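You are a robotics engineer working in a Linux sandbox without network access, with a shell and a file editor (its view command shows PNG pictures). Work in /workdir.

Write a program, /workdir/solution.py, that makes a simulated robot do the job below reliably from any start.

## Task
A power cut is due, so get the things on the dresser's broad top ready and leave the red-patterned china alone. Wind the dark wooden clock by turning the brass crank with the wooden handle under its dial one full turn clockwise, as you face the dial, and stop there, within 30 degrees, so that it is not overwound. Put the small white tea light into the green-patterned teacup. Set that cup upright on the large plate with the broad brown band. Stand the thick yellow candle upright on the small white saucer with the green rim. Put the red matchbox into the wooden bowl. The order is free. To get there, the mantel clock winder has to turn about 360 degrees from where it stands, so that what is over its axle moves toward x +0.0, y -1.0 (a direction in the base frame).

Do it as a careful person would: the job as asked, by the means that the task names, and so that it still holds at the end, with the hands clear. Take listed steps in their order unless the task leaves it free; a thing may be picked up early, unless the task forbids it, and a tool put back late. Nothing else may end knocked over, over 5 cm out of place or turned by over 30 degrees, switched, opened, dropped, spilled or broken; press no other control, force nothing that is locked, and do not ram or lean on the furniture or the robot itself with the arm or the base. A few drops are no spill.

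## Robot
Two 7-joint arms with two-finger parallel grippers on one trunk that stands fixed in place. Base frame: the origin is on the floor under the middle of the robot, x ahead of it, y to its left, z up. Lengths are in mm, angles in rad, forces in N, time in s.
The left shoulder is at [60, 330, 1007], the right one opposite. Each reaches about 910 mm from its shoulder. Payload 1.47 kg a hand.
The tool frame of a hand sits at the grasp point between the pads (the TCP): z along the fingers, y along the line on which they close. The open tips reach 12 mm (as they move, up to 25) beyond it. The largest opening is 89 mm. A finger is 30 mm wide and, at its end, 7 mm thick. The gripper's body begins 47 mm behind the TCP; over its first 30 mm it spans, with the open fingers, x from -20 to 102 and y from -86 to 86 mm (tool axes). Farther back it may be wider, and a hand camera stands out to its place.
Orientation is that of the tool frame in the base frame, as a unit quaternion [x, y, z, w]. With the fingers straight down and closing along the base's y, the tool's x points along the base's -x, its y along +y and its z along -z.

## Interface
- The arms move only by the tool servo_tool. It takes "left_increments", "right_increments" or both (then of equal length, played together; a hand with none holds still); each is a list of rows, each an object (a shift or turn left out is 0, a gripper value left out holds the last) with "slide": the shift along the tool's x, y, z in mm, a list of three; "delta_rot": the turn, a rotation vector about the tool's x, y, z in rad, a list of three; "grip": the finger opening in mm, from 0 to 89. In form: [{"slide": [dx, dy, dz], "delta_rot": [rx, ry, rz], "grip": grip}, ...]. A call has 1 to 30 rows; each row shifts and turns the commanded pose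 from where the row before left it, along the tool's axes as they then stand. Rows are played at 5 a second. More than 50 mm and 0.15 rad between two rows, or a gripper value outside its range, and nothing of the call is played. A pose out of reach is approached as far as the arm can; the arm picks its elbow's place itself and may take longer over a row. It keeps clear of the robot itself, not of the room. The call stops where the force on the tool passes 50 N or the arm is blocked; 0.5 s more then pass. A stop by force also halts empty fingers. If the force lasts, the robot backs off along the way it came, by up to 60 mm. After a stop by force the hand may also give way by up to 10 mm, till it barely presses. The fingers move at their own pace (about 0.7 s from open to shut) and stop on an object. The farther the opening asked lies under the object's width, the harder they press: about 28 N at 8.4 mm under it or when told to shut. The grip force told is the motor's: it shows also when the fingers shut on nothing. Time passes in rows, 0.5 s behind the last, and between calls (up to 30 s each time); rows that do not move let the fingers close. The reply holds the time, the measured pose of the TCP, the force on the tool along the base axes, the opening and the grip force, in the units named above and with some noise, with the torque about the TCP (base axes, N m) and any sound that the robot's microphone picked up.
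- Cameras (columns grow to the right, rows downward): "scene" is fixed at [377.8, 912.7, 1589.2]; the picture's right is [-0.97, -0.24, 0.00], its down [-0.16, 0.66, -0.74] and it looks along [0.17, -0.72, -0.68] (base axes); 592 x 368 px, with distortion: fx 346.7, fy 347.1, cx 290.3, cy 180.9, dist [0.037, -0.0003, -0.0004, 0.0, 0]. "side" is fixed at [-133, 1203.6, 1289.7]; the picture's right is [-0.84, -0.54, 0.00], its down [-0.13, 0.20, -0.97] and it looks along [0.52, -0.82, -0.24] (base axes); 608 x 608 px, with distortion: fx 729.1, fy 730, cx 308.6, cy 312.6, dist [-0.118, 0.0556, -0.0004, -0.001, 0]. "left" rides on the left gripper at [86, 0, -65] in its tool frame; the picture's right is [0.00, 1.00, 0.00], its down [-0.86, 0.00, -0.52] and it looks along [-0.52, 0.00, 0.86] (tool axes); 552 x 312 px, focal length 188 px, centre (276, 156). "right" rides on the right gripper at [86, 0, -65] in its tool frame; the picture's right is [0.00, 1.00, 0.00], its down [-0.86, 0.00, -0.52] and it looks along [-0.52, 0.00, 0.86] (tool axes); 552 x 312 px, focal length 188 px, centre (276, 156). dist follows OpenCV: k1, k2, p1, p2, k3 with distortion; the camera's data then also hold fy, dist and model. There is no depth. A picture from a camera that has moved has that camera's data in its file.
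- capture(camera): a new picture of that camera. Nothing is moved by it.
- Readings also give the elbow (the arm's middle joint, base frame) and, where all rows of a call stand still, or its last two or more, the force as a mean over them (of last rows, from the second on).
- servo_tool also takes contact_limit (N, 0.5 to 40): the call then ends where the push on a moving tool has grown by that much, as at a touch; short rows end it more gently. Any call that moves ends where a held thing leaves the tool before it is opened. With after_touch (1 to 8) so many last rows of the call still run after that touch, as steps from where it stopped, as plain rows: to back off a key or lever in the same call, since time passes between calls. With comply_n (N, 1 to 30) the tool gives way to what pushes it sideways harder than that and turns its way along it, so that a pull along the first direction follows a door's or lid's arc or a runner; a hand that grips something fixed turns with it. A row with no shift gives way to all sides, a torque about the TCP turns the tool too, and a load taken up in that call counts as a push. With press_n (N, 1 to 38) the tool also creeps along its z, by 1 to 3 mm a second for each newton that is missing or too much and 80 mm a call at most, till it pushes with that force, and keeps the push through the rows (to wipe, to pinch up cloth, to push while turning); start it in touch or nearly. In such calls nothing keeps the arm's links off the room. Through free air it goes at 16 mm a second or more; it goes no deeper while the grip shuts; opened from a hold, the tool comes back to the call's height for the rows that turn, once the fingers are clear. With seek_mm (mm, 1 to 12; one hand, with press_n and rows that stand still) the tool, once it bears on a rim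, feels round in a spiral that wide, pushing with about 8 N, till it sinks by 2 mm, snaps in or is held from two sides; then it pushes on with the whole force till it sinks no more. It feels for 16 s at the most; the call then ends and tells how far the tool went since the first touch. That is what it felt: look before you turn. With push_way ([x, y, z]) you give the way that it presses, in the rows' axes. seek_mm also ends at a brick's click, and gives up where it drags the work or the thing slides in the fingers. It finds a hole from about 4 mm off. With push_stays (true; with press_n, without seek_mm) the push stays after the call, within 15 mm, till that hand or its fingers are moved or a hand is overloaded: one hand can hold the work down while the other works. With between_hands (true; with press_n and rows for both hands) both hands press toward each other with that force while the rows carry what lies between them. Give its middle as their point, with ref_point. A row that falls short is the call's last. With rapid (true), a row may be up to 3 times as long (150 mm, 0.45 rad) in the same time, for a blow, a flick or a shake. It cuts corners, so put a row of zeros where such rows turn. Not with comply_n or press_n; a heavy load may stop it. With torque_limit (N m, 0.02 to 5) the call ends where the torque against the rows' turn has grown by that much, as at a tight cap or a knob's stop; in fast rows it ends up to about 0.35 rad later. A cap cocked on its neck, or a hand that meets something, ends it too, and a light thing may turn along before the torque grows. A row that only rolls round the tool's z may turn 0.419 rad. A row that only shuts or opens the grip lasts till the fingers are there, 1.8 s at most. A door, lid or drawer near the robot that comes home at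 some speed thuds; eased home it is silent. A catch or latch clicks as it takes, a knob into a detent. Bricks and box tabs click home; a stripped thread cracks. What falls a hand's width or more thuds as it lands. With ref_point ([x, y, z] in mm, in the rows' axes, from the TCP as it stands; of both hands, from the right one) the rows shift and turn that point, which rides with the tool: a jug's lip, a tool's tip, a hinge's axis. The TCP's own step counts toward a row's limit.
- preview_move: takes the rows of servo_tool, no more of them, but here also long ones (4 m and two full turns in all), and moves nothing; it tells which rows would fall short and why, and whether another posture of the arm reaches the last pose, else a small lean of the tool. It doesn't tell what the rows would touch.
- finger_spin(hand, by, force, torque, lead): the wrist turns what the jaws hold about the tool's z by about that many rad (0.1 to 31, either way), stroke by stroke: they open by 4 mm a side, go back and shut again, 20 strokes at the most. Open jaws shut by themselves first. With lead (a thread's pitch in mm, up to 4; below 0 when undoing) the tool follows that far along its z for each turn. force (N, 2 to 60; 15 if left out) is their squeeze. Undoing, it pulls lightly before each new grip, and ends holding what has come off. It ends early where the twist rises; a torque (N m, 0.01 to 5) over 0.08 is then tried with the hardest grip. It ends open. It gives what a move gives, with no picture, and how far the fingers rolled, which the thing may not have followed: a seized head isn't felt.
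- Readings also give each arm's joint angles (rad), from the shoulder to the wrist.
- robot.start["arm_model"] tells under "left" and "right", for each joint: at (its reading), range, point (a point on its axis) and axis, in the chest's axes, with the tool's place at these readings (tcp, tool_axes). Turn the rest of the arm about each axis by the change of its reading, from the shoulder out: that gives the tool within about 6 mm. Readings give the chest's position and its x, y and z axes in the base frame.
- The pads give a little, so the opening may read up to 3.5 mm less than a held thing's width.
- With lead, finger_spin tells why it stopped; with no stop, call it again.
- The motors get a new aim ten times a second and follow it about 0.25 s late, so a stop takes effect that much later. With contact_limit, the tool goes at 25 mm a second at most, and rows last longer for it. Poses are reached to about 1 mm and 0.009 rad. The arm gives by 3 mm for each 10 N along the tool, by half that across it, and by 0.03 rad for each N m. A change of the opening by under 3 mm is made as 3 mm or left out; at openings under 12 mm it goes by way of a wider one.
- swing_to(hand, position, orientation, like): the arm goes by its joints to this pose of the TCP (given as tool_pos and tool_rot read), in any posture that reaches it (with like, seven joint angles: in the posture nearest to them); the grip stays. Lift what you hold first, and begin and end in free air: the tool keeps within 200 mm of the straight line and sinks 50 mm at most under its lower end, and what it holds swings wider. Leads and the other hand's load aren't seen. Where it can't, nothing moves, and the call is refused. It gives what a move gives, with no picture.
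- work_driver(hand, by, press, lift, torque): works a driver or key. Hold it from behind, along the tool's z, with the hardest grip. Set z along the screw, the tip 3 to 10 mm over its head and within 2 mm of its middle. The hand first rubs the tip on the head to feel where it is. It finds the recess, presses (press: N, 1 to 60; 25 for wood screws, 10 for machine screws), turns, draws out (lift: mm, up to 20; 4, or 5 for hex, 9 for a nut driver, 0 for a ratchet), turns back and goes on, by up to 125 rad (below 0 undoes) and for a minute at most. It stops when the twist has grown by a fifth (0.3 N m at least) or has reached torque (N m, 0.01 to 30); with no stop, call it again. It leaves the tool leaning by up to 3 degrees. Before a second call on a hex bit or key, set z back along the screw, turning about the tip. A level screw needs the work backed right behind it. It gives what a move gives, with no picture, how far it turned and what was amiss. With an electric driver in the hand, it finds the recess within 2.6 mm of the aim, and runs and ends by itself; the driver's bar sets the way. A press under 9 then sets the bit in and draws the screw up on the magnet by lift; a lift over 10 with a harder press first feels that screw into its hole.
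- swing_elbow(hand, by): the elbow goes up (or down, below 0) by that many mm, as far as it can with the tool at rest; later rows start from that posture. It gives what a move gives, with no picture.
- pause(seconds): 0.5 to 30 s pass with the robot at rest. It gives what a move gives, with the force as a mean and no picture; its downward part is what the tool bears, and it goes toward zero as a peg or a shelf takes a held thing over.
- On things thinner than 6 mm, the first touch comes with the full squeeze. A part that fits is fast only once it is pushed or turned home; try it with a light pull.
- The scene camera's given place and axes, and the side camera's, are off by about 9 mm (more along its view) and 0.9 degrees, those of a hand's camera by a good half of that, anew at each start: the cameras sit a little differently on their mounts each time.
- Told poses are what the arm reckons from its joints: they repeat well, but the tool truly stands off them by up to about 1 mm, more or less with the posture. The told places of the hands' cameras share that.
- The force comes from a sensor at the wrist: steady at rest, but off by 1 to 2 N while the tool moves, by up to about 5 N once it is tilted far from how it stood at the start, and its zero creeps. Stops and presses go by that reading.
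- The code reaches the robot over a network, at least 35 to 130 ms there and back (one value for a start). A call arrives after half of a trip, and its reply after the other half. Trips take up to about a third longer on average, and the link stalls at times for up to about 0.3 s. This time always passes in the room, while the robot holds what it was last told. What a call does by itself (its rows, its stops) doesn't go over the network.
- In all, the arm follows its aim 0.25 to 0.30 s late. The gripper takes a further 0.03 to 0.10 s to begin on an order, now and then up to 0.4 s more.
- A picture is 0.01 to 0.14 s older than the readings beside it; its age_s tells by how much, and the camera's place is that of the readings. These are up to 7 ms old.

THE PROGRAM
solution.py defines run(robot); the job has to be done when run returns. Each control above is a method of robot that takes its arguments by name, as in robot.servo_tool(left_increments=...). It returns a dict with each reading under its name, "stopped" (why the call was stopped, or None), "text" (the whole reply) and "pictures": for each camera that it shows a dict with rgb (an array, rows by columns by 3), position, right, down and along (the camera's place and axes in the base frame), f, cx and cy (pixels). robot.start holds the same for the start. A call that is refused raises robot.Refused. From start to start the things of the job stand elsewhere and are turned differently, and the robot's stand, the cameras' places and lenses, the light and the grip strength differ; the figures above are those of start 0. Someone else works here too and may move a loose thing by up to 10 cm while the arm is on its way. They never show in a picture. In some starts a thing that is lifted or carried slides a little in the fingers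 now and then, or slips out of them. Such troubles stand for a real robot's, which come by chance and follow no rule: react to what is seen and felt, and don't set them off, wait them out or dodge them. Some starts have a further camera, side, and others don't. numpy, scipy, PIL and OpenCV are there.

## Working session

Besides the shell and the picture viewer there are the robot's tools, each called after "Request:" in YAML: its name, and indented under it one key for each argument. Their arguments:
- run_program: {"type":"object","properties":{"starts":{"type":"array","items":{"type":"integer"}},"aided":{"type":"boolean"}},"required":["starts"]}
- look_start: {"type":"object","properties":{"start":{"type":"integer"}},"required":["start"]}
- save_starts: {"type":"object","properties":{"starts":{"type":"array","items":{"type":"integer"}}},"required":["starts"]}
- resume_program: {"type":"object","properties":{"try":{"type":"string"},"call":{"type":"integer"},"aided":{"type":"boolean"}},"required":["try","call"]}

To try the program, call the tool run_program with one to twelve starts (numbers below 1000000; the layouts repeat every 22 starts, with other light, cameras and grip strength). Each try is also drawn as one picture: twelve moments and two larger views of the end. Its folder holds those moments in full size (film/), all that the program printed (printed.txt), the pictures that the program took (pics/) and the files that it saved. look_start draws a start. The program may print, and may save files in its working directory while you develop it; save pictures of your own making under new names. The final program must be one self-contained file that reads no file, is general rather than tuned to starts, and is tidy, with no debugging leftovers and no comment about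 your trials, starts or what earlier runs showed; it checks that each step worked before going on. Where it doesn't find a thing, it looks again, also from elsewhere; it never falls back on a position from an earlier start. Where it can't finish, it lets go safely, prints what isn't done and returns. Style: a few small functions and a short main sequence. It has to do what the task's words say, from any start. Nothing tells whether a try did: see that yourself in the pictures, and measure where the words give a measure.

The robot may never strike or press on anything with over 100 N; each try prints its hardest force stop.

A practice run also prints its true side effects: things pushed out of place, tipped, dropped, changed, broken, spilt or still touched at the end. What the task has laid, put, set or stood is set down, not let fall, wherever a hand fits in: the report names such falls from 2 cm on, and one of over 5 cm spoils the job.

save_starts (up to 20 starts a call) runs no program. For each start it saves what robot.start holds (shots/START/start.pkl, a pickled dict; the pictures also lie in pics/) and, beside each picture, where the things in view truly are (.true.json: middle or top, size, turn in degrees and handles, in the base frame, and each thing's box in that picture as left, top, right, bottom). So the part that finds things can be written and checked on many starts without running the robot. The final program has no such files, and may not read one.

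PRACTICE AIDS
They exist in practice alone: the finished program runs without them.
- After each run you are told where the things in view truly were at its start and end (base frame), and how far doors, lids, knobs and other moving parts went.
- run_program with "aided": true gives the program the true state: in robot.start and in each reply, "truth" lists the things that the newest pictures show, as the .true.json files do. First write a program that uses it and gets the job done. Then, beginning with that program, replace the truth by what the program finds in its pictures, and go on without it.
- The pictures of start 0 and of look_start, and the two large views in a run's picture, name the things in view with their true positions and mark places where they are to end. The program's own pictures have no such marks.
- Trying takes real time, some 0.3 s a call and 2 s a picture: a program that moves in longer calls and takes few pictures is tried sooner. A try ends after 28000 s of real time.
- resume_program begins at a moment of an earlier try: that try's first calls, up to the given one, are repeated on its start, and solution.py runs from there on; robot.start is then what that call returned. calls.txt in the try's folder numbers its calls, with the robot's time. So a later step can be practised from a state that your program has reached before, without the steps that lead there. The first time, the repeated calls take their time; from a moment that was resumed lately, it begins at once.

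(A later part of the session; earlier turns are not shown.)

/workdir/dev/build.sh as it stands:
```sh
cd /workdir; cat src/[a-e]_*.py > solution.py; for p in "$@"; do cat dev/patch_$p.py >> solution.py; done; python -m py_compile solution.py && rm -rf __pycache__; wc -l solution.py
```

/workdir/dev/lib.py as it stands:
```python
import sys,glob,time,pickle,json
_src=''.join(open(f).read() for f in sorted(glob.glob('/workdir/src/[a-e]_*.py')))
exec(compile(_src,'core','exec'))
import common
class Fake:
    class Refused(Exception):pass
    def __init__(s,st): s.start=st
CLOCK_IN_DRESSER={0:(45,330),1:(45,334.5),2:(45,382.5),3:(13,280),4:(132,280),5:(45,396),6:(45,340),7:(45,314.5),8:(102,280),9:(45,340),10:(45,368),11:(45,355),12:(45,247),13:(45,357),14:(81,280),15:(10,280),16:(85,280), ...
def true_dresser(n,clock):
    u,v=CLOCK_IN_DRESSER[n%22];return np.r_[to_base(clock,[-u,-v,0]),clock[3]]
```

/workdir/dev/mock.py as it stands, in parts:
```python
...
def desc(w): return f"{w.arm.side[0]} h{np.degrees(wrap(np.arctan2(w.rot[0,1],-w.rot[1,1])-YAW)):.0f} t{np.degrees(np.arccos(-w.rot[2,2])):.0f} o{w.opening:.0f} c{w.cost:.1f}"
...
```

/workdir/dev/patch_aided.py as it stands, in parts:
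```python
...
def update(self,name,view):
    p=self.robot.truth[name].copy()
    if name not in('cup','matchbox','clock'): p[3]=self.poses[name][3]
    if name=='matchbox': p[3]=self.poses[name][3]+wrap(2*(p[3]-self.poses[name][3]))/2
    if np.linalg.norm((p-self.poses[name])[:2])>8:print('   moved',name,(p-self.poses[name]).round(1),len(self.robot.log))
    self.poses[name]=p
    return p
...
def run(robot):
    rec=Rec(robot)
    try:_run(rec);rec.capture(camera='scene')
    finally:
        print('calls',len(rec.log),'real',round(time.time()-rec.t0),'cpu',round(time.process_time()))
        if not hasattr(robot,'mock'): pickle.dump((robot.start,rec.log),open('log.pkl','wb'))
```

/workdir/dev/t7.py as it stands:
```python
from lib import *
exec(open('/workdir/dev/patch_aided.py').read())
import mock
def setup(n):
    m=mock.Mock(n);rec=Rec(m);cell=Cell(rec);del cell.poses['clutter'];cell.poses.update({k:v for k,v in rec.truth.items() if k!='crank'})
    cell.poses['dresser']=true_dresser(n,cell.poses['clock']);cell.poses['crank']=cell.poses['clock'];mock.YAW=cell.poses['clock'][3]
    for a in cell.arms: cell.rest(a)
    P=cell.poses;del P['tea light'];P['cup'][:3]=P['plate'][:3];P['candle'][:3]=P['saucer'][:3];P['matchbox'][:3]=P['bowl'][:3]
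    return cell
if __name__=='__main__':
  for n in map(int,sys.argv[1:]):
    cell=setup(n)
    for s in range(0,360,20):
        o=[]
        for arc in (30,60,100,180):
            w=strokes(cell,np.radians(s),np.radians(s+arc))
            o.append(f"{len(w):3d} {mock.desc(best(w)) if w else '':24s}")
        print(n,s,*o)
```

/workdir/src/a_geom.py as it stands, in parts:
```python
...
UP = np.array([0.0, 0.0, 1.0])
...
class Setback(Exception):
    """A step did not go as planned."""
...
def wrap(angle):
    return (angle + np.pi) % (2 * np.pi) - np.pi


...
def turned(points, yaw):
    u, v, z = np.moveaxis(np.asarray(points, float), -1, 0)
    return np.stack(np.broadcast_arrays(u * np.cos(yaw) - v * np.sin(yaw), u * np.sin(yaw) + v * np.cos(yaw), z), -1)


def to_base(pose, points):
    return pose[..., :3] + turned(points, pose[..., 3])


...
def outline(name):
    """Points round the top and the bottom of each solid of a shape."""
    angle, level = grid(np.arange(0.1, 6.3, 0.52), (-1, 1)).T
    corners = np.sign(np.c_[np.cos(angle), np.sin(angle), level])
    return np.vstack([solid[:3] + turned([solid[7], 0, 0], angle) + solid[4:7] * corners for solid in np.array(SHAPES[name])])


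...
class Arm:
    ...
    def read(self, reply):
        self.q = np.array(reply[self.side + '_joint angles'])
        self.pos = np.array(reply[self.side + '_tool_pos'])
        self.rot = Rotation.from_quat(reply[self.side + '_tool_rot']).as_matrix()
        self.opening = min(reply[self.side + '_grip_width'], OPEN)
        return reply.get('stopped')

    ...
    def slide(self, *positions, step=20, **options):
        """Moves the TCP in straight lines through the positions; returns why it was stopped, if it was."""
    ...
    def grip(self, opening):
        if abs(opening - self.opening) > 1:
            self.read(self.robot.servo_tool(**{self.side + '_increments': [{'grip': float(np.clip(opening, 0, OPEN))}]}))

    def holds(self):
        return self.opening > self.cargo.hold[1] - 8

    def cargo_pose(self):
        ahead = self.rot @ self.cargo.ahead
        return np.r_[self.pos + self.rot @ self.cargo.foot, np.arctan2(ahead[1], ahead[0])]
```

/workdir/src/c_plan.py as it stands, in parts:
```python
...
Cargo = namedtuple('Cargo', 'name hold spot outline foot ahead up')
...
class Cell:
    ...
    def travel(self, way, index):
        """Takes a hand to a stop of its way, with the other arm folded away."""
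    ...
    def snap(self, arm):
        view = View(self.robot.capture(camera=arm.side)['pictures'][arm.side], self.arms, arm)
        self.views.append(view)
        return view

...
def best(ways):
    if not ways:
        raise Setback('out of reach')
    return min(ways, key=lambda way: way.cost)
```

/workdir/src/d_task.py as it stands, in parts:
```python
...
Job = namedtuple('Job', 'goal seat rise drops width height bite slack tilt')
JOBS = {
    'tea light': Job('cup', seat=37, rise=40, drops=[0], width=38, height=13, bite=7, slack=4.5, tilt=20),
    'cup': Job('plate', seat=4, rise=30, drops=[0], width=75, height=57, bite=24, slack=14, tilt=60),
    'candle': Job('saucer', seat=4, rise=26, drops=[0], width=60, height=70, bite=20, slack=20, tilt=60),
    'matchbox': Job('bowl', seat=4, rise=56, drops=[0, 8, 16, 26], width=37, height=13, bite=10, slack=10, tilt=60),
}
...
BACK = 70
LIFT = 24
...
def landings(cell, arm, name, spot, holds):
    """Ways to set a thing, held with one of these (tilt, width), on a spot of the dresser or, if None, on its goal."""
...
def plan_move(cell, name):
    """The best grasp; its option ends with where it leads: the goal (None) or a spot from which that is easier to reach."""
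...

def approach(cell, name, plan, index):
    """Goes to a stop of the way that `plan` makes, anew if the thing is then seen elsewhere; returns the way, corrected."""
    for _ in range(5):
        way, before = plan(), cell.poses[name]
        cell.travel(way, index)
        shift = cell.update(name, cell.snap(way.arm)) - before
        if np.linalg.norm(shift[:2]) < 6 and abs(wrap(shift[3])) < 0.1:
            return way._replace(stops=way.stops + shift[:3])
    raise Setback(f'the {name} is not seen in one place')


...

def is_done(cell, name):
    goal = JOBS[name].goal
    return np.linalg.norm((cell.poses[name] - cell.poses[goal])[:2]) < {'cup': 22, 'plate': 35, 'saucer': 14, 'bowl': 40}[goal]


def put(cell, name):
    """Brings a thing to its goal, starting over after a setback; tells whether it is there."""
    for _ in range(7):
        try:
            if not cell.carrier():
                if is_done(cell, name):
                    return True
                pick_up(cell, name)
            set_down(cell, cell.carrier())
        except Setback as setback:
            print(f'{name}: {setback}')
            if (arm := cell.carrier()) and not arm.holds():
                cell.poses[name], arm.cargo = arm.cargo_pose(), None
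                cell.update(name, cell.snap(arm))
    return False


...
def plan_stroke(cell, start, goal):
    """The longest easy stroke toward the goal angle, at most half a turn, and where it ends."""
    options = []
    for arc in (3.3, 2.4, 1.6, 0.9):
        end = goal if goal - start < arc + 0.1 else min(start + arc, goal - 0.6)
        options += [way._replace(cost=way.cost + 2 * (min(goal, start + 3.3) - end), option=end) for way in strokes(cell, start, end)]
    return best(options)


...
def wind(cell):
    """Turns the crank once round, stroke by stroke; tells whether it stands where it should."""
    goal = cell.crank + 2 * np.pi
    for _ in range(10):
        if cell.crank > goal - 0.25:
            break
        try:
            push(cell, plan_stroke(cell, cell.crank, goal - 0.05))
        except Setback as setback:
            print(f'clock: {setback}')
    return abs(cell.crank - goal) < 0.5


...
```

```bash
cd /workdir && python - <<'EOF'
s=open('src/d_task.py').read()
a=s.index('def approach(cell'); b=s.index('def is_done(')
new='''def shift_of(cell, name, arm):
    """Looks at a thing again and tells how far it is from where it was thought to be; too far is a setback."""
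    before = cell.poses[name]
    shift = cell.update(name, cell.snap(arm)) - before
    if np.linalg.norm(shift[:2]) > 7 or abs(wrap(shift[3])) > 0.15:
        raise Setback(f'the {name} is not where it was')
    return shift[:3]


def pick_up(cell, name):
    grasp = plan_move(cell, name)
    arm, (tilt, width, spot), target = grasp.arm, grasp.option, grasp.stops[0]
    cell.travel(grasp, 1)
    try:
        for back in (BACK, BACK / 2):
            target = target + shift_of(cell, name, arm)
            if arm.slide(*(target - np.outer([back, back - BACK / 2], grasp.rot[:, 2])), step=6, contact_limit=4):
                raise Setback(f'the fingers met something beside the {name}')
        cell.snap(arm)
        arm.grip(width - 12)
        print('   grasp', name, arm.side, round(np.degrees(tilt)), width, arm.opening, 'relay' * (spot is not None))
        if abs(arm.opening - width) > 6:
            raise Setback(f'the {name} was missed')
    except Setback:
        arm.grip(grasp.opening)
        arm.slide(grasp.stops[1], step=12)
        raise
    pose = cell.poses[name]
    arm.cargo = Cargo(name, (tilt, width), spot, (to_base(pose, outline(name)) - arm.pos) @ arm.rot,
                      *np.vstack([pose[:3] - arm.pos, turned([1, 0, 0], pose[3]), UP]) @ arm.rot)
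    if arm.slide(arm.pos + LIFT * UP, step=8):
        raise Setback(f'the {name} did not come up')


def set_down(cell, arm):
    name, hold, spot = arm.cargo[:3]
    landing = best(landings(cell, arm, name, spot, [hold]))
    cell.travel(landing, 2)
    target, back, above = landing.stops + (shift_of(cell, JOBS[name].goal, arm) if spot is None else 0)
    in_cup = spot is None and name == 'tea light'
    arm.slide(above)
    touched = arm.slide(target - (0 if in_cup or landing.option[2] else 10) * UP, step=3, contact_limit=3)
    print('   set', landing.option[2], bool(touched), (arm.pos - target).round(1), arm.opening)
    if not arm.holds() or arm.pos[2] > target[2] + 16:
        arm.slide(above)
        raise Setback(f'the {name} did not come down as planned')
    cell.snap(arm)
    cell.poses[name], arm.cargo = arm.cargo_pose(), None
    arm.grip(landing.opening)
    if in_cup:
        arm.grip(28)
    arm.slide(arm.pos + back - target, step=12)
    cell.update(name, cell.snap(arm))


'''
s=s[:a]+new+s[b:]
s=s.replace("for _ in range(7):\n        try:\n            if not cell.carrier","for _ in range(10):\n        try:\n            if not cell.carrier")
s=s.replace("'matchbox': Job('bowl', seat=4, rise=56, drops=[0, 8, 16, 26]","'matchbox': Job('bowl', seat=8, rise=52, drops=[0, 5, 11, 18]")
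s=s.replace("for arc in (3.3, 2.4, 1.6, 0.9):\n        end = goal if goal - start < arc + 0.1 else min(start + arc, goal - 0.6)\n","for end in {goal if goal - start < arc + 0.1 else min(start + arc, goal - 0.6) for arc in np.arange(0.5, 3.4, 0.4)}:\n")
open('src/d_task.py','w').write(s)
s=open('dev/patch_aided.py').read()
s=s.replace("if not hasattr(robot,'mock'): pickle","pickle")
open('dev/patch_aided.py','w').write(s)
EOF
cd dev; cat > t8.py <<'EOF'
from t7 import *
for n in map(int,sys.argv[1:]):
    cell=setup(n);t=time.time()
    for lag in (0.25,-0.15):
        ang=0;out=[]
        try:
            while ang<6.0 and len(out)<8:
                w=plan_stroke(cell,ang,6.23);ang=w.option-(lag if 1<w.option<2.3 else -.1);out.append(mock.desc(w)+f' >{np.degrees(w.option):.0f};')
        except Setback: out.append('FAIL')
        print(n,lag,round(time.time()-t),*out,flush=True);break
EOF
export OMP_NUM_THREADS=1 OPENBLAS_NUM_THREADS=1; (python t8.py 0 1 2 3 4 5 6 7 8 9 10 > /tmp/m1.txt 2>&1 & python t8.py 11 12 13 14 15 16 17 18 19 20 21 > /tmp/m2.txt 2>&1; wait); cat /tmp/m1.txt /tmp/m2.txt
```

```text
0 0.25 1 l h80 t80 o14 c4.7 >97; l h-50 t80 o14 c0.9 >272; l h50 t32 o14 c0.5 >357;
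1 0.25 2 l h0 t80 o14 c2.8 >189; l h10 t40 o14 c1.1 >357;
2 0.25 2 l h0 t80 o14 c2.6 >189; l h60 t24 o14 c0.9 >357;
3 0.25 2 r h50 t80 o14 c3.3 >120; l h-70 t64 o14 c0.9 >295; r h60 t40 o14 c0.5 >357;
4 0.25 3 r h0 t80 o14 c2.7 >189; l h-60 t24 o14 c0.7 >357;
5 0.25 2 l h0 t80 o14 c2.8 >189; l h60 t24 o14 c0.7 >357;
6 0.25 1 l h0 t80 o14 c2.4 >189; l h60 t24 o14 c0.6 >357;
7 0.25 2 l h0 t80 o14 c2.7 >189; l h60 t24 o14 c0.7 >357;
8 0.25 2 r h50 t80 o14 c3.7 >120; l h-70 t64 o14 c0.9 >295; r h60 t48 o14 c0.6 >357;
9 0.25 2 r h50 t80 o14 c3.6 >120; l h-60 t56 o14 c2.2 >295; r h60 t40 o14 c0.5 >357;
10 0.25 2 l h0 t80 o14 c2.8 >189; l h60 t24 o14 c0.7 >357;
11 0.25 2 l h80 t80 o14 c4.6 >97; l h-50 t80 o14 c0.9 >272; l h50 t32 o14 c0.6 >357;
12 0.25 2 r h50 t80 o14 c3.6 >120; l h-70 t72 o14 c0.9 >295; r h60 t40 o14 c0.5 >357;
13 0.25 2 l h0 t80 o14 c2.7 >189; l h60 t24 o14 c0.8 >357;
14 0.25 2 l h60 t80 o14 c4.0 >120; l h-60 t72 o14 c0.9 >295; l h50 t32 o14 c0.6 >357;
15 0.25 2 r h60 t80 o14 c3.7 >120; l h-60 t72 o14 c0.8 >295; r h60 t48 o14 c0.6 >357;
16 0.25 2 l h70 t72 o14 c4.9 >97; l h-50 t80 o14 c0.9 >272; l h40 t40 o14 c0.6 >357;
17 0.25 3 l h0 t80 o14 c2.1 >189; r h60 t24 o14 c0.7 >357;
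18 0.25 2 l h20 t80 o14 c3.3 >120; l h-40 t80 o14 c1.1 >295; l h20 t72 o14 c0.5 >357;
19 0.25 1 r h0 t80 o14 c2.3 >189; r h60 t24 o14 c0.6 >357;
20 0.25 3 l h0 t80 o14 c2.0 >189; r h60 t24 o14 c0.7 >357;
21 0.25 3 l h0 t80 o14 c2.1 >189; r h60 t24 o14 c0.7 >357;
```

```bash
cd /workdir && sh dev/build.sh aided
```

```text
770 solution.py
```

Request:
run_program:
  starts: [0,8,9,12,13,14,15,16,17,18,19,20]
  aided: true

```text
start 0: the program ran to its end; ended at 273 s after 186 calls; force stops 0; side effects: none; picture: runs/010_start0/film.png
truly, at the start (base frame, mm): mantel clock winder middle [484.0, 580.0, 951.0], turned to 0.0 degrees (shut 0.0, open 360.0); tea light middle [517.0, 312.0, 907.0], turned 176.0 degrees; teacup middle [586.0, 187.0, 932.0], turned 10.0 degrees; brown-rimmed plate middle [589.0, -7.0, 908.0], turned 177.0 degrees; candle middle [614.0, -219.0, 945.0], turned 108.0 degrees; saucer middle [575.0, 185.0, 905.0], turned 8.0 degrees; matchbox middle [855.0, -141.0, 908.0], turned 25.0 degrees; wooden dish middle [876.0, 141.0, 923.0], turned 169.0 degrees; mantel clock middle [580.0, 580.0, 1022.0], turned -90.0 degrees; pencil middle [702.0, 500.0, 993.0], turned 180.0 degrees; pencil middle [715.0, 487.0, 993.0], turned -90.0 degrees; pencil middle [715.0, 513.0, 993.0], turned 90.0 degrees; pencil middle [728.0, 500.0, 993.0], turned 0.0 degrees; pencil vase middle [715.0, 500.0, 963.0], turned 0.0 degrees
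truly, at the end (base frame, mm): mantel clock winder middle [484.0, 578.0, 951.0], turned to 355.2 degrees (shut 0.0, open 360.0); tea light middle [591.0, -7.0, 918.0], turned 173.0 degrees; teacup middle [602.0, -11.0, 932.0], turned -20.0 degrees; brown-rimmed plate middle [589.0, -7.0, 908.0], turned 177.0 degrees; candle middle [575.0, 185.0, 949.0], turned 138.0 degrees; saucer middle [575.0, 185.0, 905.0], turned 8.0 degrees; matchbox middle [876.0, 141.0, 916.0], turned -9.0 degrees; wooden dish middle [876.0, 141.0, 923.0], turned 169.0 degrees
truly, parts that move: mantel clock winder turns from 0 (shut) to 360 (open) degrees: 0 at the start, 0 to 355.2 on the way, 355.2 at the end; dresser left drawer slides from 0 (shut) to 336 (open) mm: 0 at the start, 0 to 0 on the way, 0 at the end; dresser right drawer slides from 0 (shut) to 336 (open) mm: 0 at the start, 0 to 0 on the way, 0 at the end
   grasp tea light left 0 38.0 36.4 
   set 0.0 False [ 0.7  0.3 -0.2] 36.4
   grasp matchbox right 45 37 41.6 relay
   set 0.0 True [-0.1  1.1  2.9] 41.2
   moved matchbox [12.1 11.3 -0.1 -0.4] 68
   grasp matchbox left 45 37 37.6 
   set 5.0 False [ 0.2 -0.2 -1.3] 37.6
   grasp cup left 5 75.0 76.8 
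   set 0.0 True [ 0.5 -0.2  0.9] 76.8
   grasp candle right 20 60.0 59.6 
   set 0.0 True [ 0.1 -0.6  0.4] 59.6
   stroke left [ 0. 97. 87.]
   stroke left [ 78. 276. 280.]
   stroke left [282. 357. 355.]
{'tea light': True, 'matchbox': True, 'cup': True, 'candle': True, 'clock': np.True_}
calls 186 real 317 cpu 17

start 8: the program ran to its end; ended at 239 s after 161 calls; force stops 0; side effects: none; picture: runs/010_start8/film.png
truly, at the start (base frame, mm): mantel clock winder middle [541.0, 330.0, 951.0], turned to 0.0 degrees (shut 0.0, open 360.0); tea light middle [524.0, -130.0, 907.0], turned 150.0 degrees; teacup middle [643.0, -63.0, 932.0], turned 10.0 degrees; brown-rimmed plate middle [707.0, -230.0, 908.0], turned 0.0 degrees; candle middle [528.0, -264.0, 945.0], turned -140.0 degrees; saucer middle [632.0, -65.0, 905.0], turned 8.0 degrees; matchbox middle [849.0, -378.0, 908.0], turned 90.0 degrees; wooden dish middle [822.0, 93.0, 923.0], turned 94.0 degrees
truly, at the end (base frame, mm): mantel clock winder middle [541.0, 328.0, 951.0], turned to 355.2 degrees (shut 0.0, open 360.0); tea light middle [707.0, -228.0, 918.0], turned 110.0 degrees; teacup middle [719.0, -224.0, 932.0], turned 21.0 degrees; brown-rimmed plate middle [707.0, -230.0, 908.0], turned 0.0 degrees; candle middle [632.0, -64.0, 949.0], turned -120.0 degrees; saucer middle [632.0, -65.0, 905.0], turned 8.0 degrees; matchbox middle [822.0, 95.0, 916.0], turned -150.0 degrees; wooden dish middle [822.0, 93.0, 923.0], turned 94.0 degrees
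truly, parts that move: mantel clock winder turns from 0 (shut) to 360 (open) degrees: 0 at the start, 0 to 355.2 on the way, 355.2 at the end; dresser left drawer slides from 0 (shut) to 336 (open) mm: 0 at the start, 0 to 0 on the way, 0 at the end; dresser right drawer slides from 0 (shut) to 336 (open) mm: 0 at the start, 0 to 0 on the way, 0 at the end
   grasp tea light right 0 38.0 35.9 
   set 0.0 False [ 0.4 -0.   0.6] 35.9
   grasp matchbox right 50 37 45.9 
matchbox: the right hand fell short
matchbox: the matchbox is not where it was
   grasp matchbox right 50 37 36.6 
   set 5.0 False [0.7 0.2 1.9] 36.6
   grasp cup right 10 75.0 77.0 
   set 0.0 True [-0.  -0.6  1. ] 77.0
   grasp candle right 5 60.0 59.2 
   set 0.0 True [ 0.8 -0.7  0.6] 59.2
   stroke right [  0. 120. 114.]
   stroke left [114. 303. 303.]
   stroke right [303. 357. 355.]
{'tea light': True, 'matchbox': True, 'cup': True, 'candle': True, 'clock': np.True_}
calls 161 real 289 cpu 15

start 9: the program ran to its end; ended at 225 s after 152 calls; force stops 0; side effects: none; picture: runs/010_start9/film.png
truly, at the start (base frame, mm): mantel clock winder middle [484.0, 290.0, 951.0], turned to 0.0 degrees (shut 0.0, open 360.0); tea light middle [552.0, 65.0, 907.0], turned -35.0 degrees; teacup middle [586.0, -103.0, 932.0], turned 10.0 degrees; brown-rimmed plate middle [784.0, -268.0, 908.0], turned -82.0 degrees; candle middle [537.0, -493.0, 945.0], turned 174.0 degrees; saucer middle [575.0, -105.0, 905.0], turned 8.0 degrees; matchbox middle [785.0, -466.0, 908.0], turned 88.0 degrees; wooden dish middle [784.0, 23.0, 923.0], turned 148.0 degrees; mantel clock middle [580.0, 290.0, 1022.0], turned -90.0 degrees; pencil middle [702.0, 210.0, 993.0], turned 180.0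 degrees; pencil middle [715.0, 197.0, 993.0], turned -90.0 degrees; pencil middle [715.0, 223.0, 993.0], turned 90.0 degrees; pencil middle [728.0, 210.0, 993.0], turned 0.0 degrees; pencil vase middle [715.0, 210.0, 963.0], turned 0.0 degrees
truly, at the end (base frame, mm): mantel clock winder middle [484.0, 288.0, 951.0], turned to 355.8 degrees (shut 0.0, open 360.0); tea light middle [786.0, -267.0, 918.0], turned -89.0 degrees; teacup middle [798.0, -269.0, 932.0], turned -10.0 degrees; brown-rimmed plate middle [784.0, -268.0, 908.0], turned -81.0 degrees; candle middle [575.0, -104.0, 949.0], turned -126.0 degrees; saucer middle [575.0, -105.0, 905.0], turned 8.0 degrees; matchbox middle [783.0, 24.0, 916.0], turned -160.0 degrees; wooden dish middle [784.0, 23.0, 923.0], turned 148.0 degrees
truly, parts that move: mantel clock winder turns from 0 (shut) to 360 (open) degrees: 0 at the start, 0 to 355.8 on the way, 355.8 at the end; dresser right drawer slides from 0 (shut) to 336 (open) mm: 0 at the start, 0 to 0 on the way, 0 at the end; dresser left drawer slides from 0 (shut) to 336 (open) mm: 0 at the start, 0 to 0 on the way, 0 at the end
   grasp tea light right 0 38.0 36.8 
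   set 0.0 False [-0.8  0.2 -0.4] 36.8
   grasp matchbox right 45 37 37.2 
   set 5.0 False [-0.4  0.2  1.1] 36.8
   grasp cup right 40 75.0 76.8 
   set 0.0 True [0.4 0.5 0.9] 76.8
   grasp candle right 0 60.0 59.2 
   set 0.0 True [-0.1  0.   1.3] 59.2
   swing off [ 0.33  0.19 -0.46  0.01 -0.21  0.02  0.4 ]
   stroke right [  0. 120. 114.]
   stroke left [114. 303. 300.]
   stroke right [300. 357. 356.]
{'tea light': True, 'matchbox': True, 'cup': True, 'candle': True, 'clock': np.True_}
calls 152 real 266 cpu 12

start 12: the program ran to its end; ended at 283 s after 188 calls; force stops 0; side effects: none; picture: runs/010_start12/film.png
truly, at the start (base frame, mm): mantel clock winder middle [484.0, 297.0, 951.0], turned to 0.0 degrees (shut 0.0, open 360.0); tea light middle [529.0, 99.0, 907.0], turned 66.0 degrees; teacup middle [586.0, -96.0, 932.0], turned 10.0 degrees; brown-rimmed plate middle [650.0, -263.0, 908.0], turned 0.0 degrees; candle middle [564.0, -429.0, 945.0], turned -129.0 degrees; saucer middle [575.0, -98.0, 905.0], turned 8.0 degrees; matchbox middle [821.0, -349.0, 908.0], turned -122.0 degrees; wooden dish middle [868.0, 87.0, 923.0], turned -2.0 degrees; mantel clock middle [580.0, 297.0, 1022.0], turned -90.0 degrees; pencil middle [702.0, 217.0, 993.0], turned 180.0 degrees; pencil middle [715.0, 204.0, 993.0], turned -90.0 degrees; pencil middle [715.0, 230.0, 993.0], turned 90.0 degrees; pencil middle [728.0, 217.0, 993.0], turned 0.0 degrees; pencil vase middle [715.0, 217.0, 963.0], turned 0.0 degrees
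truly, at the end (base frame, mm): mantel clock winder middle [484.0, 295.0, 951.0], turned to 355.1 degrees (shut 0.0, open 360.0); tea light middle [650.0, -263.0, 918.0], turned -64.0 degrees; teacup middle [662.0, -265.0, 932.0], turned -10.0 degrees; brown-rimmed plate middle [650.0, -263.0, 908.0], turned 0.0 degrees; candle middle [576.0, -98.0, 949.0], turned -79.0 degrees; saucer middle [575.0, -98.0, 905.0], turned 8.0 degrees; matchbox middle [867.0, 87.0, 916.0], turned -70.0 degrees; wooden dish middle [868.0, 87.0, 923.0], turned -2.0 degrees
truly, parts that move: mantel clock winder turns from 0 (shut) to 360 (open) degrees: 0 at the start, 0 to 355.1 on the way, 355.1 at the end; dresser right drawer slides from 0 (shut) to 336 (open) mm: 0 at the start, 0 to 0 on the way, 0 at the end; dresser left drawer slides from 0 (shut) to 336 (open) mm: 0 at the start, 0 to 0 on the way, 0 at the end
   grasp tea light right 0 38.0 36.7 
   set 0.0 False [ 0.3 -0.1 -0.9] 36.7
   grasp matchbox right 40 60 60.1 relay
   set 0.0 True [0.2 0.1 0.6] 60.1
   moved matchbox [28. 59.  0.  0.] 72
matchbox: the matchbox is not where it was
   moved matchbox [ 9. 19.  0.  0.] 75
matchbox: the matchbox is not where it was
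   grasp matchbox left 55 60 60.1 
   set 11.0 False [-0.6  0.9 -0.2] 60.1
   grasp cup right 5 75.0 76.8 
   set 0.0 True [-0.1  0.3  0.2] 76.8
   grasp candle right 0 60.0 59.6 
   set 0.0 True [ 0.4 -0.3  1.2] 59.6
   stroke right [  0. 120. 114.]
   stroke left [114. 303. 301.]
   stroke right [301. 357. 355.]
{'tea light': True, 'matchbox': True, 'cup': True, 'candle': True, 'clock': np.True_}
calls 188 real 304 cpu 18

start 13: the program ran to its end; ended at 174 s after 123 calls; force stops 0; side effects: none; picture: runs/010_start13/film.png
truly, at the start (base frame, mm): mantel clock winder middle [772.0, 88.0, 951.0], turned to 0.0 degrees (shut 0.0, open 360.0); tea light middle [665.0, -74.0, 907.0], turned -82.0 degrees; teacup middle [566.0, -262.0, 932.0], turned -35.0 degrees; brown-rimmed plate middle [477.0, -439.0, 908.0], turned -45.0 degrees; candle middle [236.0, -515.0, 945.0], turned -51.0 degrees; saucer middle [557.0, -256.0, 905.0], turned -37.0 degrees; matchbox middle [574.0, -547.0, 908.0], turned 59.0 degrees; wooden dish middle [794.0, -353.0, 923.0], turned -179.0 degrees
truly, at the end (base frame, mm): mantel clock winder middle [771.0, 87.0, 951.0], turned to 356.5 degrees (shut 0.0, open 360.0); tea light middle [480.0, -439.0, 918.0], turned 179.0 degrees; teacup middle [489.0, -445.0, 932.0], turned -30.0 degrees; brown-rimmed plate middle [477.0, -439.0, 908.0], turned -45.0 degrees; candle middle [558.0, -255.0, 949.0], turned 8.0 degrees; saucer middle [557.0, -256.0, 905.0], turned -37.0 degrees; matchbox middle [795.0, -353.0, 916.0], turned 60.0 degrees; wooden dish middle [794.0, -353.0, 923.0], turned -179.0 degrees; teacup middle [557.0, -729.0, 1202.0], turned -165.0 degrees; saucer middle [568.0, -726.0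, 1176.0], turned -116.0 degrees
truly, parts that move: mantel clock winder turns from 0 (shut) to 360 (open) degrees: 0 at the start, 0 to 356.5 on the way, 356.5 at the end; dresser left drawer slides from 0 (shut) to 336 (open) mm: 0 at the start, 0 to 0 on the way, 0 at the end; dresser right drawer slides from 0 (shut) to 336 (open) mm: 0 at the start, 0 to 0 on the way, 0 at the end
   grasp tea light right 5 38.0 36.0 
   set 0.0 False [ 1.2 -0.2  1.2] 36.0
   grasp matchbox right 25 60 60.0 
   set 0.0 True [0.9 0.3 0.4] 60.0
   grasp cup right 0 75.0 76.8 
   set 0.0 True [0.  0.1 1.3] 76.8
   grasp candle right 0 60.0 59.7 
   set 0.0 True [ 0.5  0.4 -0.2] 59.7
   stroke left [  0. 189. 198.]
   stroke left [198. 357. 356.]
{'tea light': True, 'matchbox': True, 'cup': True, 'candle': True, 'clock': np.True_}
calls 123 real 208 cpu 11

start 14: the program ran to its end; ended at 293 s after 207 calls; force stops 0; side effects: none; picture: runs/010_start14/film.png
truly, at the start (base frame, mm): mantel clock winder middle [520.0, 430.0, 951.0], turned to 0.0 degrees (shut 0.0, open 360.0); tea light middle [510.0, 312.0, 907.0], turned 4.0 degrees; teacup middle [622.0, 37.0, 932.0], turned 10.0 degrees; brown-rimmed plate middle [832.0, -93.0, 908.0], turned 96.0 degrees; candle middle [556.0, -236.0, 945.0], turned -131.0 degrees; saucer middle [611.0, 35.0, 905.0], turned 8.0 degrees; matchbox middle [550.0, -327.0, 908.0], turned -97.0 degrees; wooden dish middle [911.0, 255.0, 923.0], turned -4.0 degrees; mantel clock middle [616.0, 430.0, 1022.0], turned -90.0 degrees
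truly, at the end (base frame, mm): mantel clock winder middle [520.0, 427.0, 952.0], turned to 353.6 degrees (shut 0.0, open 360.0); tea light middle [510.0, 312.0, 907.0], turned 4.0 degrees; teacup middle [846.0, -96.0, 932.0], turned -10.0 degrees; brown-rimmed plate middle [832.0, -93.0, 908.0], turned 97.0 degrees; candle middle [612.0, 35.0, 949.0], turned -112.0 degrees; saucer middle [611.0, 35.0, 905.0], turned 8.0 degrees; matchbox middle [911.0, 255.0, 916.0], turned -70.0 degrees; wooden dish middle [911.0, 255.0, 923.0], turned -4.0 degrees
truly, parts that move: mantel clock winder turns from 0 (shut) to 360 (open) degrees: 0 at the start, 0 to 353.6 on the way, 353.6 at the end; dresser left drawer slides from 0 (shut) to 336 (open) mm: 0 at the start, 0 to 0 on the way, 0 at the end; dresser right drawer slides from 0 (shut) to 336 (open) mm: 0 at the start, 0 to 0 on the way, 0 at the end
   stop 32 servo_tool 4 stopped in row 7 (left hand): the force on the tool changed by as much as was asked; the commanded pose now li
tea light: the fingers met something beside the tea light
   stop 38 servo_tool 4 stopped in row 7 (left hand): the force on the tool changed by as much as was asked; the commanded pose now li
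tea light: the fingers met something beside the tea light
   stop 44 servo_tool 4 stopped in row 7 (left hand): the force on the tool changed by as much as was asked; the commanded pose now li
tea light: the fingers met something beside the tea light
   stop 50 servo_tool 4 stopped in row 7 (left hand): the force on the tool changed by as much as was asked; the commanded pose now li
tea light: the fingers met something beside the tea light
   stop 56 servo_tool 4 stopped in row 7 (left hand): the force on the tool changed by as much as was asked; the commanded pose now li
tea light: the fingers met something beside the tea light
   stop 62 servo_tool 4 stopped in row 7 (left hand): the force on the tool changed by as much as was asked; the commanded pose now li
tea light: the fingers met something beside the tea light
   stop 68 servo_tool 4 stopped in row 7 (left hand): the force on the tool changed by as much as was asked; the commanded pose now li
tea light: the fingers met something beside the tea light
   stop 74 servo_tool 4 stopped in row 7 (left hand): the force on the tool changed by as much as was asked; the commanded pose now li
tea light: the fingers met something beside the tea light
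   stop 80 servo_tool 4 stopped in row 7 (left hand): the force on the tool changed by as much as was asked; the commanded pose now li
tea light: the fingers met something beside the tea light
   stop 86 servo_tool 4 stopped in row 7 (left hand): the force on the tool changed by as much as was asked; the commanded pose now li
tea light: the fingers met something beside the tea light
   grasp matchbox left 55 60 60.1 
   set 11.0 False [-0.2  0.1 -0.4] 60.1
   grasp cup right 50 75.0 77.8 
   set 0.0 True [ 0.7 -0.2  0.9] 77.8
   grasp candle right 10 60.0 59.8 
   set 0.0 True [0.4 0.2 0.2] 59.8
   stroke left [  0. 120. 120.]
   stroke left [120. 309. 309.]
   stroke left [309. 357. 354.]
{'tea light': False, 'matchbox': True, 'cup': True, 'candle': True, 'clock': np.True_}
calls 207 real 340 cpu 17

start 15: the program ran to its end; ended at 235 s after 157 calls; force stops 0; side effects: none; picture: runs/010_start15/film.png
truly, at the start (base frame, mm): mantel clock winder middle [449.0, 430.0, 951.0], turned to 0.0 degrees (shut 0.0, open 360.0); tea light middle [525.0, 217.0, 907.0], turned 89.0 degrees; teacup middle [551.0, 37.0, 932.0], turned 10.0 degrees; brown-rimmed plate middle [615.0, -130.0, 908.0], turned 0.0 degrees; candle middle [554.0, -321.0, 945.0], turned -132.0 degrees; saucer middle [540.0, 35.0, 905.0], turned 8.0 degrees; matchbox middle [840.0, -230.0, 908.0], turned 59.0 degrees; wooden dish middle [753.0, 188.0, 923.0], turned -65.0 degrees; mantel clock middle [545.0, 430.0, 1022.0], turned -90.0 degrees
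truly, at the end (base frame, mm): mantel clock winder middle [449.0, 428.0, 951.0], turned to 355.9 degrees (shut 0.0, open 360.0); tea light middle [615.0, -130.0, 918.0], turned 154.0 degrees; teacup middle [627.0, -130.0, 932.0], turned 0.0 degrees; brown-rimmed plate middle [615.0, -130.0, 908.0], turned 0.0 degrees; candle middle [539.0, 36.0, 949.0], turned -92.0 degrees; saucer middle [540.0, 35.0, 905.0], turned 8.0 degrees; matchbox middle [753.0, 189.0, 916.0], turned 130.0 degrees; wooden dish middle [753.0, 188.0, 923.0], turned -65.0 degrees; mantel clock middle [545.0, 430.0, 1022.0], turned -90.0 degrees
truly, parts that move: mantel clock winder turns from 0 (shut) to 360 (open) degrees: 0 at the start, 0 to 355.9 on the way, 355.9 at the end; dresser left drawer slides from 0 (shut) to 336 (open) mm: 0 at the start, 0 to 0 on the way, 0 at the end; dresser right drawer slides from 0 (shut) to 336 (open) mm: 0 at the start, 0 to 0 on the way, 0 at the end
   grasp tea light left 0 38.0 35.9 
   set 0.0 False [-0.3 -0.3  0.5] 35.9
   grasp matchbox right 45 60 60.0 
   set 5.0 False [-0.3 -0.3 -0.1] 60.0
   grasp cup right 0 75.0 76.8 
   set 0.0 True [-0.2 -0.2  1. ] 76.8
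   grasp candle right 0 60.0 59.7 
   set 0.0 True [-0.6 -0.1  0.2] 59.7
   stroke right [  0. 120. 114.]
   stroke left [114. 303. 301.]
   stroke right [301. 357. 356.]
{'tea light': True, 'matchbox': True, 'cup': True, 'candle': True, 'clock': np.True_}
calls 157 real 266 cpu 13

start 16: the program ran to its end; ended at 217 s after 146 calls; force stops 0; side effects: none; picture: runs/010_start16/film.png
truly, at the start (base frame, mm): mantel clock winder middle [524.0, 530.0, 951.0], turned to 0.0 degrees (shut 0.0, open 360.0); tea light middle [510.0, 370.0, 907.0], turned 160.0 degrees; teacup middle [626.0, 137.0, 932.0], turned 10.0 degrees; brown-rimmed plate middle [690.0, -30.0, 908.0], turned 0.0 degrees; candle middle [515.0, -169.0, 945.0], turned -174.0 degrees; saucer middle [615.0, 135.0, 905.0], turned 8.0 degrees; matchbox middle [686.0, -209.0, 908.0], turned -33.0 degrees; wooden dish middle [929.0, 168.0, 923.0], turned -68.0 degrees; mantel clock middle [620.0, 530.0, 1022.0], turned -90.0 degrees
truly, at the end (base frame, mm): mantel clock winder middle [524.0, 528.0, 951.0], turned to 355.2 degrees (shut 0.0, open 360.0); tea light middle [693.0, -31.0, 918.0], turned 142.0 degrees; teacup middle [704.0, -33.0, 932.0], turned -10.0 degrees; brown-rimmed plate middle [690.0, -30.0, 908.0], turned 0.0 degrees; candle middle [615.0, 135.0, 949.0], turned -134.0 degrees; saucer middle [615.0, 135.0, 905.0], turned 8.0 degrees; matchbox middle [933.0, 168.0, 916.0], turned -10.0 degrees; wooden dish middle [929.0, 168.0, 923.0], turned -68.0 degrees
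truly, parts that move: mantel clock winder turns from 0 (shut) to 360 (open) degrees: 0 at the start, 0 to 355.2 on the way, 355.2 at the end; dresser right drawer slides from 0 (shut) to 336 (open) mm: 0 at the start, 0 to 0 on the way, 0 at the end; dresser left drawer slides from 0 (shut) to 336 (open) mm: 0 at the start, 0 to 0 on the way, 0 at the end
   moved tea light [ 38. -67.   0.   0.] 30
tea light: the tea light is not where it was
   grasp tea light left 0 38.0 36.5 
   set 0.0 False [-0.6 -0.  -0.6] 35.8
   swing off [-0.02  0.01  0.01  0.01 -0.1  -0.01  0.09]
   grasp matchbox left 55 37 36.8 
   set 11.0 False [-0.1  1.   0.5] 36.8
   grasp cup left 20 75.0 77.4 
   set 0.0 True [ 1.1 -0.2  0.6] 77.4
   grasp candle left 10 60.0 59.5 
   set 0.0 True [-0.3 -0.1 -0. ] 59.5
   stroke left [ 0. 97. 89.]
   stroke left [ 78. 278. 281.]
   stroke left [282. 357. 355.]
{'tea light': True, 'matchbox': True, 'cup': True, 'candle': True, 'clock': np.True_}
calls 146 real 253 cpu 12

start 17: the program ran to its end; ended at 189 s after 132 calls; force stops 0; side effects: none; picture: runs/010_start17/film.png
truly, at the start (base frame, mm): mantel clock winder middle [643.0, -106.0, 951.0], turned to 0.0 degrees (shut 0.0, open 360.0); tea light middle [575.0, -312.0, 907.0], turned -109.0 degrees; teacup middle [438.0, -456.0, 932.0], turned -35.0 degrees; brown-rimmed plate middle [365.0, -619.0, 908.0], turned -45.0 degrees; candle middle [192.0, -537.0, 945.0], turned -43.0 degrees; saucer middle [429.0, -450.0, 905.0], turned -37.0 degrees; matchbox middle [448.0, -757.0, 908.0], turned 154.0 degrees; wooden dish middle [713.0, -471.0, 923.0], turned -47.0 degrees; saucer middle [564.0, -730.0, 1176.0], turned -125.0 degrees; teacup middle [553.0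, -733.0, 1202.0], turned -162.0 degrees; teacup middle [656.0, -630.0, 1202.0], turned -165.0 degrees; saucer middle [667.0, -627.0, 1176.0], turned -73.0 degrees; saucer middle [462.0, -832.0, 1176.0], turned -116.0 degrees; teacup middle [451.0, -835.0, 1202.0], turned -165.0 degrees; teacup middle [759.0, -528.0, 1202.0], turned -161.0 degrees; saucer middle [769.0, -525.0, 1176.0], turned -72.0 degrees
truly, at the end (base frame, mm): mantel clock winder middle [642.0, -107.0, 951.0], turned to 354.8 degrees (shut 0.0, open 360.0); tea light middle [366.0, -618.0, 918.0], turned -77.0 degrees; teacup middle [366.0, -631.0, 932.0], turned -90.0 degrees; brown-rimmed plate middle [365.0, -619.0, 908.0], turned -45.0 degrees; candle middle [430.0, -450.0, 949.0], turned -3.0 degrees; saucer middle [429.0, -450.0, 905.0], turned -37.0 degrees; matchbox middle [713.0, -470.0, 916.0], turned 160.0 degrees; wooden dish middle [713.0, -471.0, 923.0], turned -47.0 degrees; teacup middle [451.0, -835.0, 1202.0], turned -165.0 degrees; saucer middle [462.0, -832.0, 1176.0], turned -116.0 degrees; teacup middle [553.0, -733.0, 1202.0], turned -162.0 degrees; saucer middle [564.0, -730.0, 1176.0], turned -125.0 degrees; drinking glass middle [463.0, -732.0, 1520.0], turned -108.0 degrees
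truly, parts that move: mantel clock winder turns from 0 (shut) to 360 (open) degrees: 0 at the start, 0 to 354.8 on the way, 354.8 at the end; dresser right drawer slides from 0 (shut) to 336 (open) mm: 0 at the start, 0 to 0 on the way, 0 at the end; dresser left drawer slides from 0 (shut) to 336 (open) mm: 0 at the start, 0 to 0 on the way, 0 at the end
   grasp tea light right 0 38.0 36.0 
   set 0.0 False [-0.3  0.5 -1.3] 36.0
   grasp matchbox right 35 37 37.2 
   set 0.0 True [-0.4 -0.1  1. ] 36.8
   grasp cup right 0 75.0 76.8 
   set 0.0 True [0.3 0.6 1.5] 76.8
   grasp candle right 0 60.0 59.6 
   set 0.0 True [ 0.4 -0.1  0.2] 59.6
   stroke left [  0. 189. 198.]
   stroke right [198. 357. 355.]
{'tea light': True, 'matchbox': True, 'cup': True, 'candle': True, 'clock': np.True_}
calls 132 real 224 cpu 11

start 18: the program ran to its end; ended at 209 s after 147 calls; force stops 0; side effects: none; picture: runs/010_start18/film.png
truly, at the start (base frame, mm): mantel clock winder middle [690.0, 7.0, 951.0], turned to 0.0 degrees (shut 0.0, open 360.0); tea light middle [564.0, -264.0, 907.0], turned 70.0 degrees; teacup middle [485.0, -344.0, 932.0], turned -35.0 degrees; brown-rimmed plate middle [488.0, -622.0, 908.0], turned 128.0 degrees; candle middle [211.0, -638.0, 945.0], turned -56.0 degrees; saucer middle [476.0, -337.0, 905.0], turned -37.0 degrees; matchbox middle [403.0, -760.0, 908.0], turned -59.0 degrees; wooden dish middle [841.0, -459.0, 923.0], turned 92.0 degrees; teacup middle [589.0, -698.0, 1202.0], turned -162.0 degrees; saucer middle [600.0, -694.0, 1176.0], turned -125.0 degrees; teacup middle [486.0, -800.0, 1202.0], turned -165.0 degrees; teacup middle [691.0, -595.0, 1202.0], turned -165.0 degrees; saucer middle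 [497.0, -797.0, 1176.0], turned -116.0 degrees; saucer middle [702.0, -592.0, 1176.0], turned -73.0 degrees; drinking glass middle [559.0, -636.0, 1520.0], turned -121.0 degrees; drinking glass middle [499.0, -696.0, 1520.0], turned -108.0 degrees
truly, at the end (base frame, mm): mantel clock winder middle [691.0, 7.0, 951.0], turned to 361.6 degrees (shut 0.0, open 360.0); tea light middle [489.0, -623.0, 918.0], turned 20.0 degrees; teacup middle [499.0, -629.0, 932.0], turned -29.0 degrees; brown-rimmed plate middle [488.0, -622.0, 908.0], turned 128.0 degrees; candle middle [475.0, -337.0, 949.0], turned 23.0 degrees; saucer middle [476.0, -337.0, 905.0], turned -37.0 degrees; matchbox middle [841.0, -459.0, 916.0], turned -40.0 degrees; wooden dish middle [841.0, -459.0, 923.0], turned 92.0 degrees; teacup middle [486.0, -800.0, 1202.0], turned -165.0 degrees; saucer middle [497.0, -797.0, 1176.0], turned -116.0 degrees; drinking glass middle [439.0, -756.0, 1520.0], turned -111.0 degrees
truly, parts that move: mantel clock winder turns from 0 (shut) to 360 (open) degrees: 0 at the start, 0 to 361.6 on the way, 361.6 at the end; dresser right drawer slides from 0 (shut) to 336 (open) mm: 0 at the start, 0 to 0 on the way, 0 at the end; dresser left drawer slides from 0 (shut) to 336 (open) mm: 0 at the start, 0 to 0 on the way, 0 at the end
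   grasp tea light right 0 38.0 36.0 
   set 0.0 False [ 0.1 -0.4 -0.5] 36.0
   grasp matchbox right 50 37 37.1 
   set 5.0 False [ 0.1 -0.2 -0.8] 37.1
   grasp cup right 40 75.0 73.9 
   set 0.0 True [ 0.  -0.5  0.5] 73.7
   grasp candle right 0 60.0 59.7 
   set 0.0 True [-0.3  0.  -0.2] 59.7
   swing off [-0.54  0.03  0.61 -0.01  0.06 -0.04 -0.27]
   stroke left [  0. 120. 114.]
   stroke left [114. 303. 301.]
   stroke left [301. 357. 362.]
{'tea light': True, 'matchbox': True, 'cup': True, 'candle': True, 'clock': np.True_}
calls 147 real 246 cpu 11

start 19: the program ran to its end; ended at 242 s after 174 calls; force stops 0; side effects: none; picture: runs/010_start19/film.png
truly, at the start (base frame, mm): mantel clock winder middle [606.0, -484.0, 951.0], turned to 0.0 degrees (shut 0.0, open 360.0); tea light middle [380.0, -618.0, 907.0], turned 59.0 degrees; teacup middle [213.0, -586.0, 932.0], turned -80.0 degrees; brown-rimmed plate middle [56.0, -809.0, 908.0], turned -85.0 degrees; candle middle [-226.0, -692.0, 945.0], turned 171.0 degrees; saucer middle [211.0, -575.0, 905.0], turned -82.0 degrees; matchbox middle [-9.0, -624.0, 908.0], turned 117.0 degrees; wooden dish middle [433.0, -900.0, 923.0], turned 151.0 degrees
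truly, at the end (base frame, mm): mantel clock winder middle [604.0, -484.0, 951.0], turned to 355.9 degrees (shut 0.0, open 360.0); tea light middle [58.0, -810.0, 918.0], turned 24.0 degrees; teacup middle [54.0, -822.0, 932.0], turned -109.0 degrees; brown-rimmed plate middle [56.0, -809.0, 908.0], turned -85.0 degrees; candle middle [211.0, -575.0, 949.0], turned -79.0 degrees; saucer middle [211.0, -575.0, 905.0], turned -82.0 degrees; matchbox middle [434.0, -901.0, 916.0], turned 99.0 degrees; wooden dish middle [433.0, -900.0, 923.0], turned 151.0 degrees; teacup middle [168.0, -909.0, 1202.0], turned 150.0 degrees; saucer middle [177.0, -915.0, 1176.0], turned -118.0 degrees; teacup middle [312.0, -910.0, 1202.0], turned 154.0 degrees; teacup middle [22.0, -910.0, 1202.0], turned 153.0 degrees; saucer middle [32.0, -915.0, 1176.0], turned -170.0 degrees; saucer middle [322.0, -915.0, 1176.0], turned -117.0 degrees; drinking glass middle [45.0, -845.0, 1520.0], turned -166.0 degrees
truly, parts that move: mantel clock winder turns from 0 (shut) to 360 (open) degrees: 0 at the start, 0 to 355.9 on the way, 355.9 at the end; dresser right glass door turns from 0 (shut) to 100 (open) degrees: 0 at the start, 0 to 0 on the way, 0 at the end; dresser left drawer slides from 0 (shut) to 336 (open) mm: 0 at the start, 0 to 0 on the way, 0 at the end; dresser right drawer slides from 0 (shut) to 336 (open) mm: 0 at the start, 0 to 0 on the way, 0 at the end
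   swing off [ 0.61  0.   -0.11 -0.02 -0.43  0.09  0.43]
   grasp tea light right 0 38.0 36.0 
   set 0.0 False [ 0.5 -0.1  0.3] 36.0
   grasp matchbox right 15 60 60.0 relay
   set 0.0 True [-0.1 -0.1 -0.4] 60.0
   grasp matchbox right 45 37 37.2 
   set 5.0 False [-0.4  0.2 -0.2] 37.2
   grasp cup right 0 75.0 76.8 relay
   set 0.0 True [ 0.6 -0.8 -0.2] 76.8
   grasp cup right 45 75.0 75.3 
   set 0.0 True [ 0.  -0.6  0.4] 75.3
   grasp candle right 50 60.0 58.8 
   set 0.0 True [0.3 0.2 0.7] 58.8
   stroke right [  0. 189. 198.]
   stroke right [198. 357. 356.]
{'tea light': True, 'matchbox': True, 'cup': True, 'candle': True, 'clock': np.True_}
calls 174 real 291 cpu 15

start 20: the program ran to its end; ended at 209 s after 137 calls; force stops 0; side effects: none; picture: runs/010_start20/film.png
truly, at the start (base frame, mm): mantel clock winder middle [621.0, -63.0, 951.0], turned to 0.0 degrees (shut 0.0, open 360.0); tea light middle [515.0, -233.0, 907.0], turned 11.0 degrees; teacup middle [415.0, -414.0, 932.0], turned -35.0 degrees; brown-rimmed plate middle [342.0, -577.0, 908.0], turned -45.0 degrees; candle middle [170.0, -648.0, 945.0], turned -135.0 degrees; saucer middle [406.0, -407.0, 905.0], turned -37.0 degrees; matchbox middle [425.0, -737.0, 908.0], turned 102.0 degrees; wooden dish middle [708.0, -498.0, 923.0], turned 95.0 degrees
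truly, at the end (base frame, mm): mantel clock winder middle [619.0, -65.0, 952.0], turned to 353.0 degrees (shut 0.0, open 360.0); tea light middle [343.0, -579.0, 918.0], turned -119.0 degrees; teacup middle [350.0, -589.0, 932.0], turned -56.0 degrees; brown-rimmed plate middle [342.0, -577.0, 908.0], turned -45.0 degrees; candle middle [406.0, -407.0, 949.0], turned -65.0 degrees; saucer middle [406.0, -407.0, 905.0], turned -37.0 degrees; matchbox middle [708.0, -497.0, 916.0], turned 141.0 degrees; wooden dish middle [708.0, -498.0, 923.0], turned 95.0 degrees; teacup middle [486.0, -800.0, 1202.0], turned -165.0 degrees; saucer middle [497.0, -797.0, 1176.0], turned -116.0 degrees
truly, parts that move: mantel clock winder turns from 0 (shut) to 360 (open) degrees: 0 at the start, 0 to 353 on the way, 353 at the end; dresser right drawer slides from 0 (shut) to 336 (open) mm: 0 at the start, 0 to 0 on the way, 0 at the end; dresser left drawer slides from 0 (shut) to 336 (open) mm: 0 at the start, 0 to 0 on the way, 0 at the end
   grasp tea light right 0 38.0 36.0 
   set 0.0 False [-0.2 -0.4 -0.5] 36.0
   grasp matchbox right 35 37 37.2 
   set 0.0 True [ 0.6  0.8 -0.4] 37.2
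   grasp cup right 0 75.0 76.4 
   set 0.0 True [ 0.3 -0.5  1.3] 75.7
   grasp candle right 0 60.0 59.5 
   set 0.0 True [ 0.1  0.4 -0. ] 59.5
   swing off [ 0.55  0.2  -0.63 -0.03 -0.03 -0.09  0.35]
   stroke left [  0. 189. 197.]
   stroke right [197. 357. 353.]
{'tea light': True, 'matchbox': True, 'cup': True, 'candle': True, 'clock': np.True_}
calls 137 real 240 cpu 12
```

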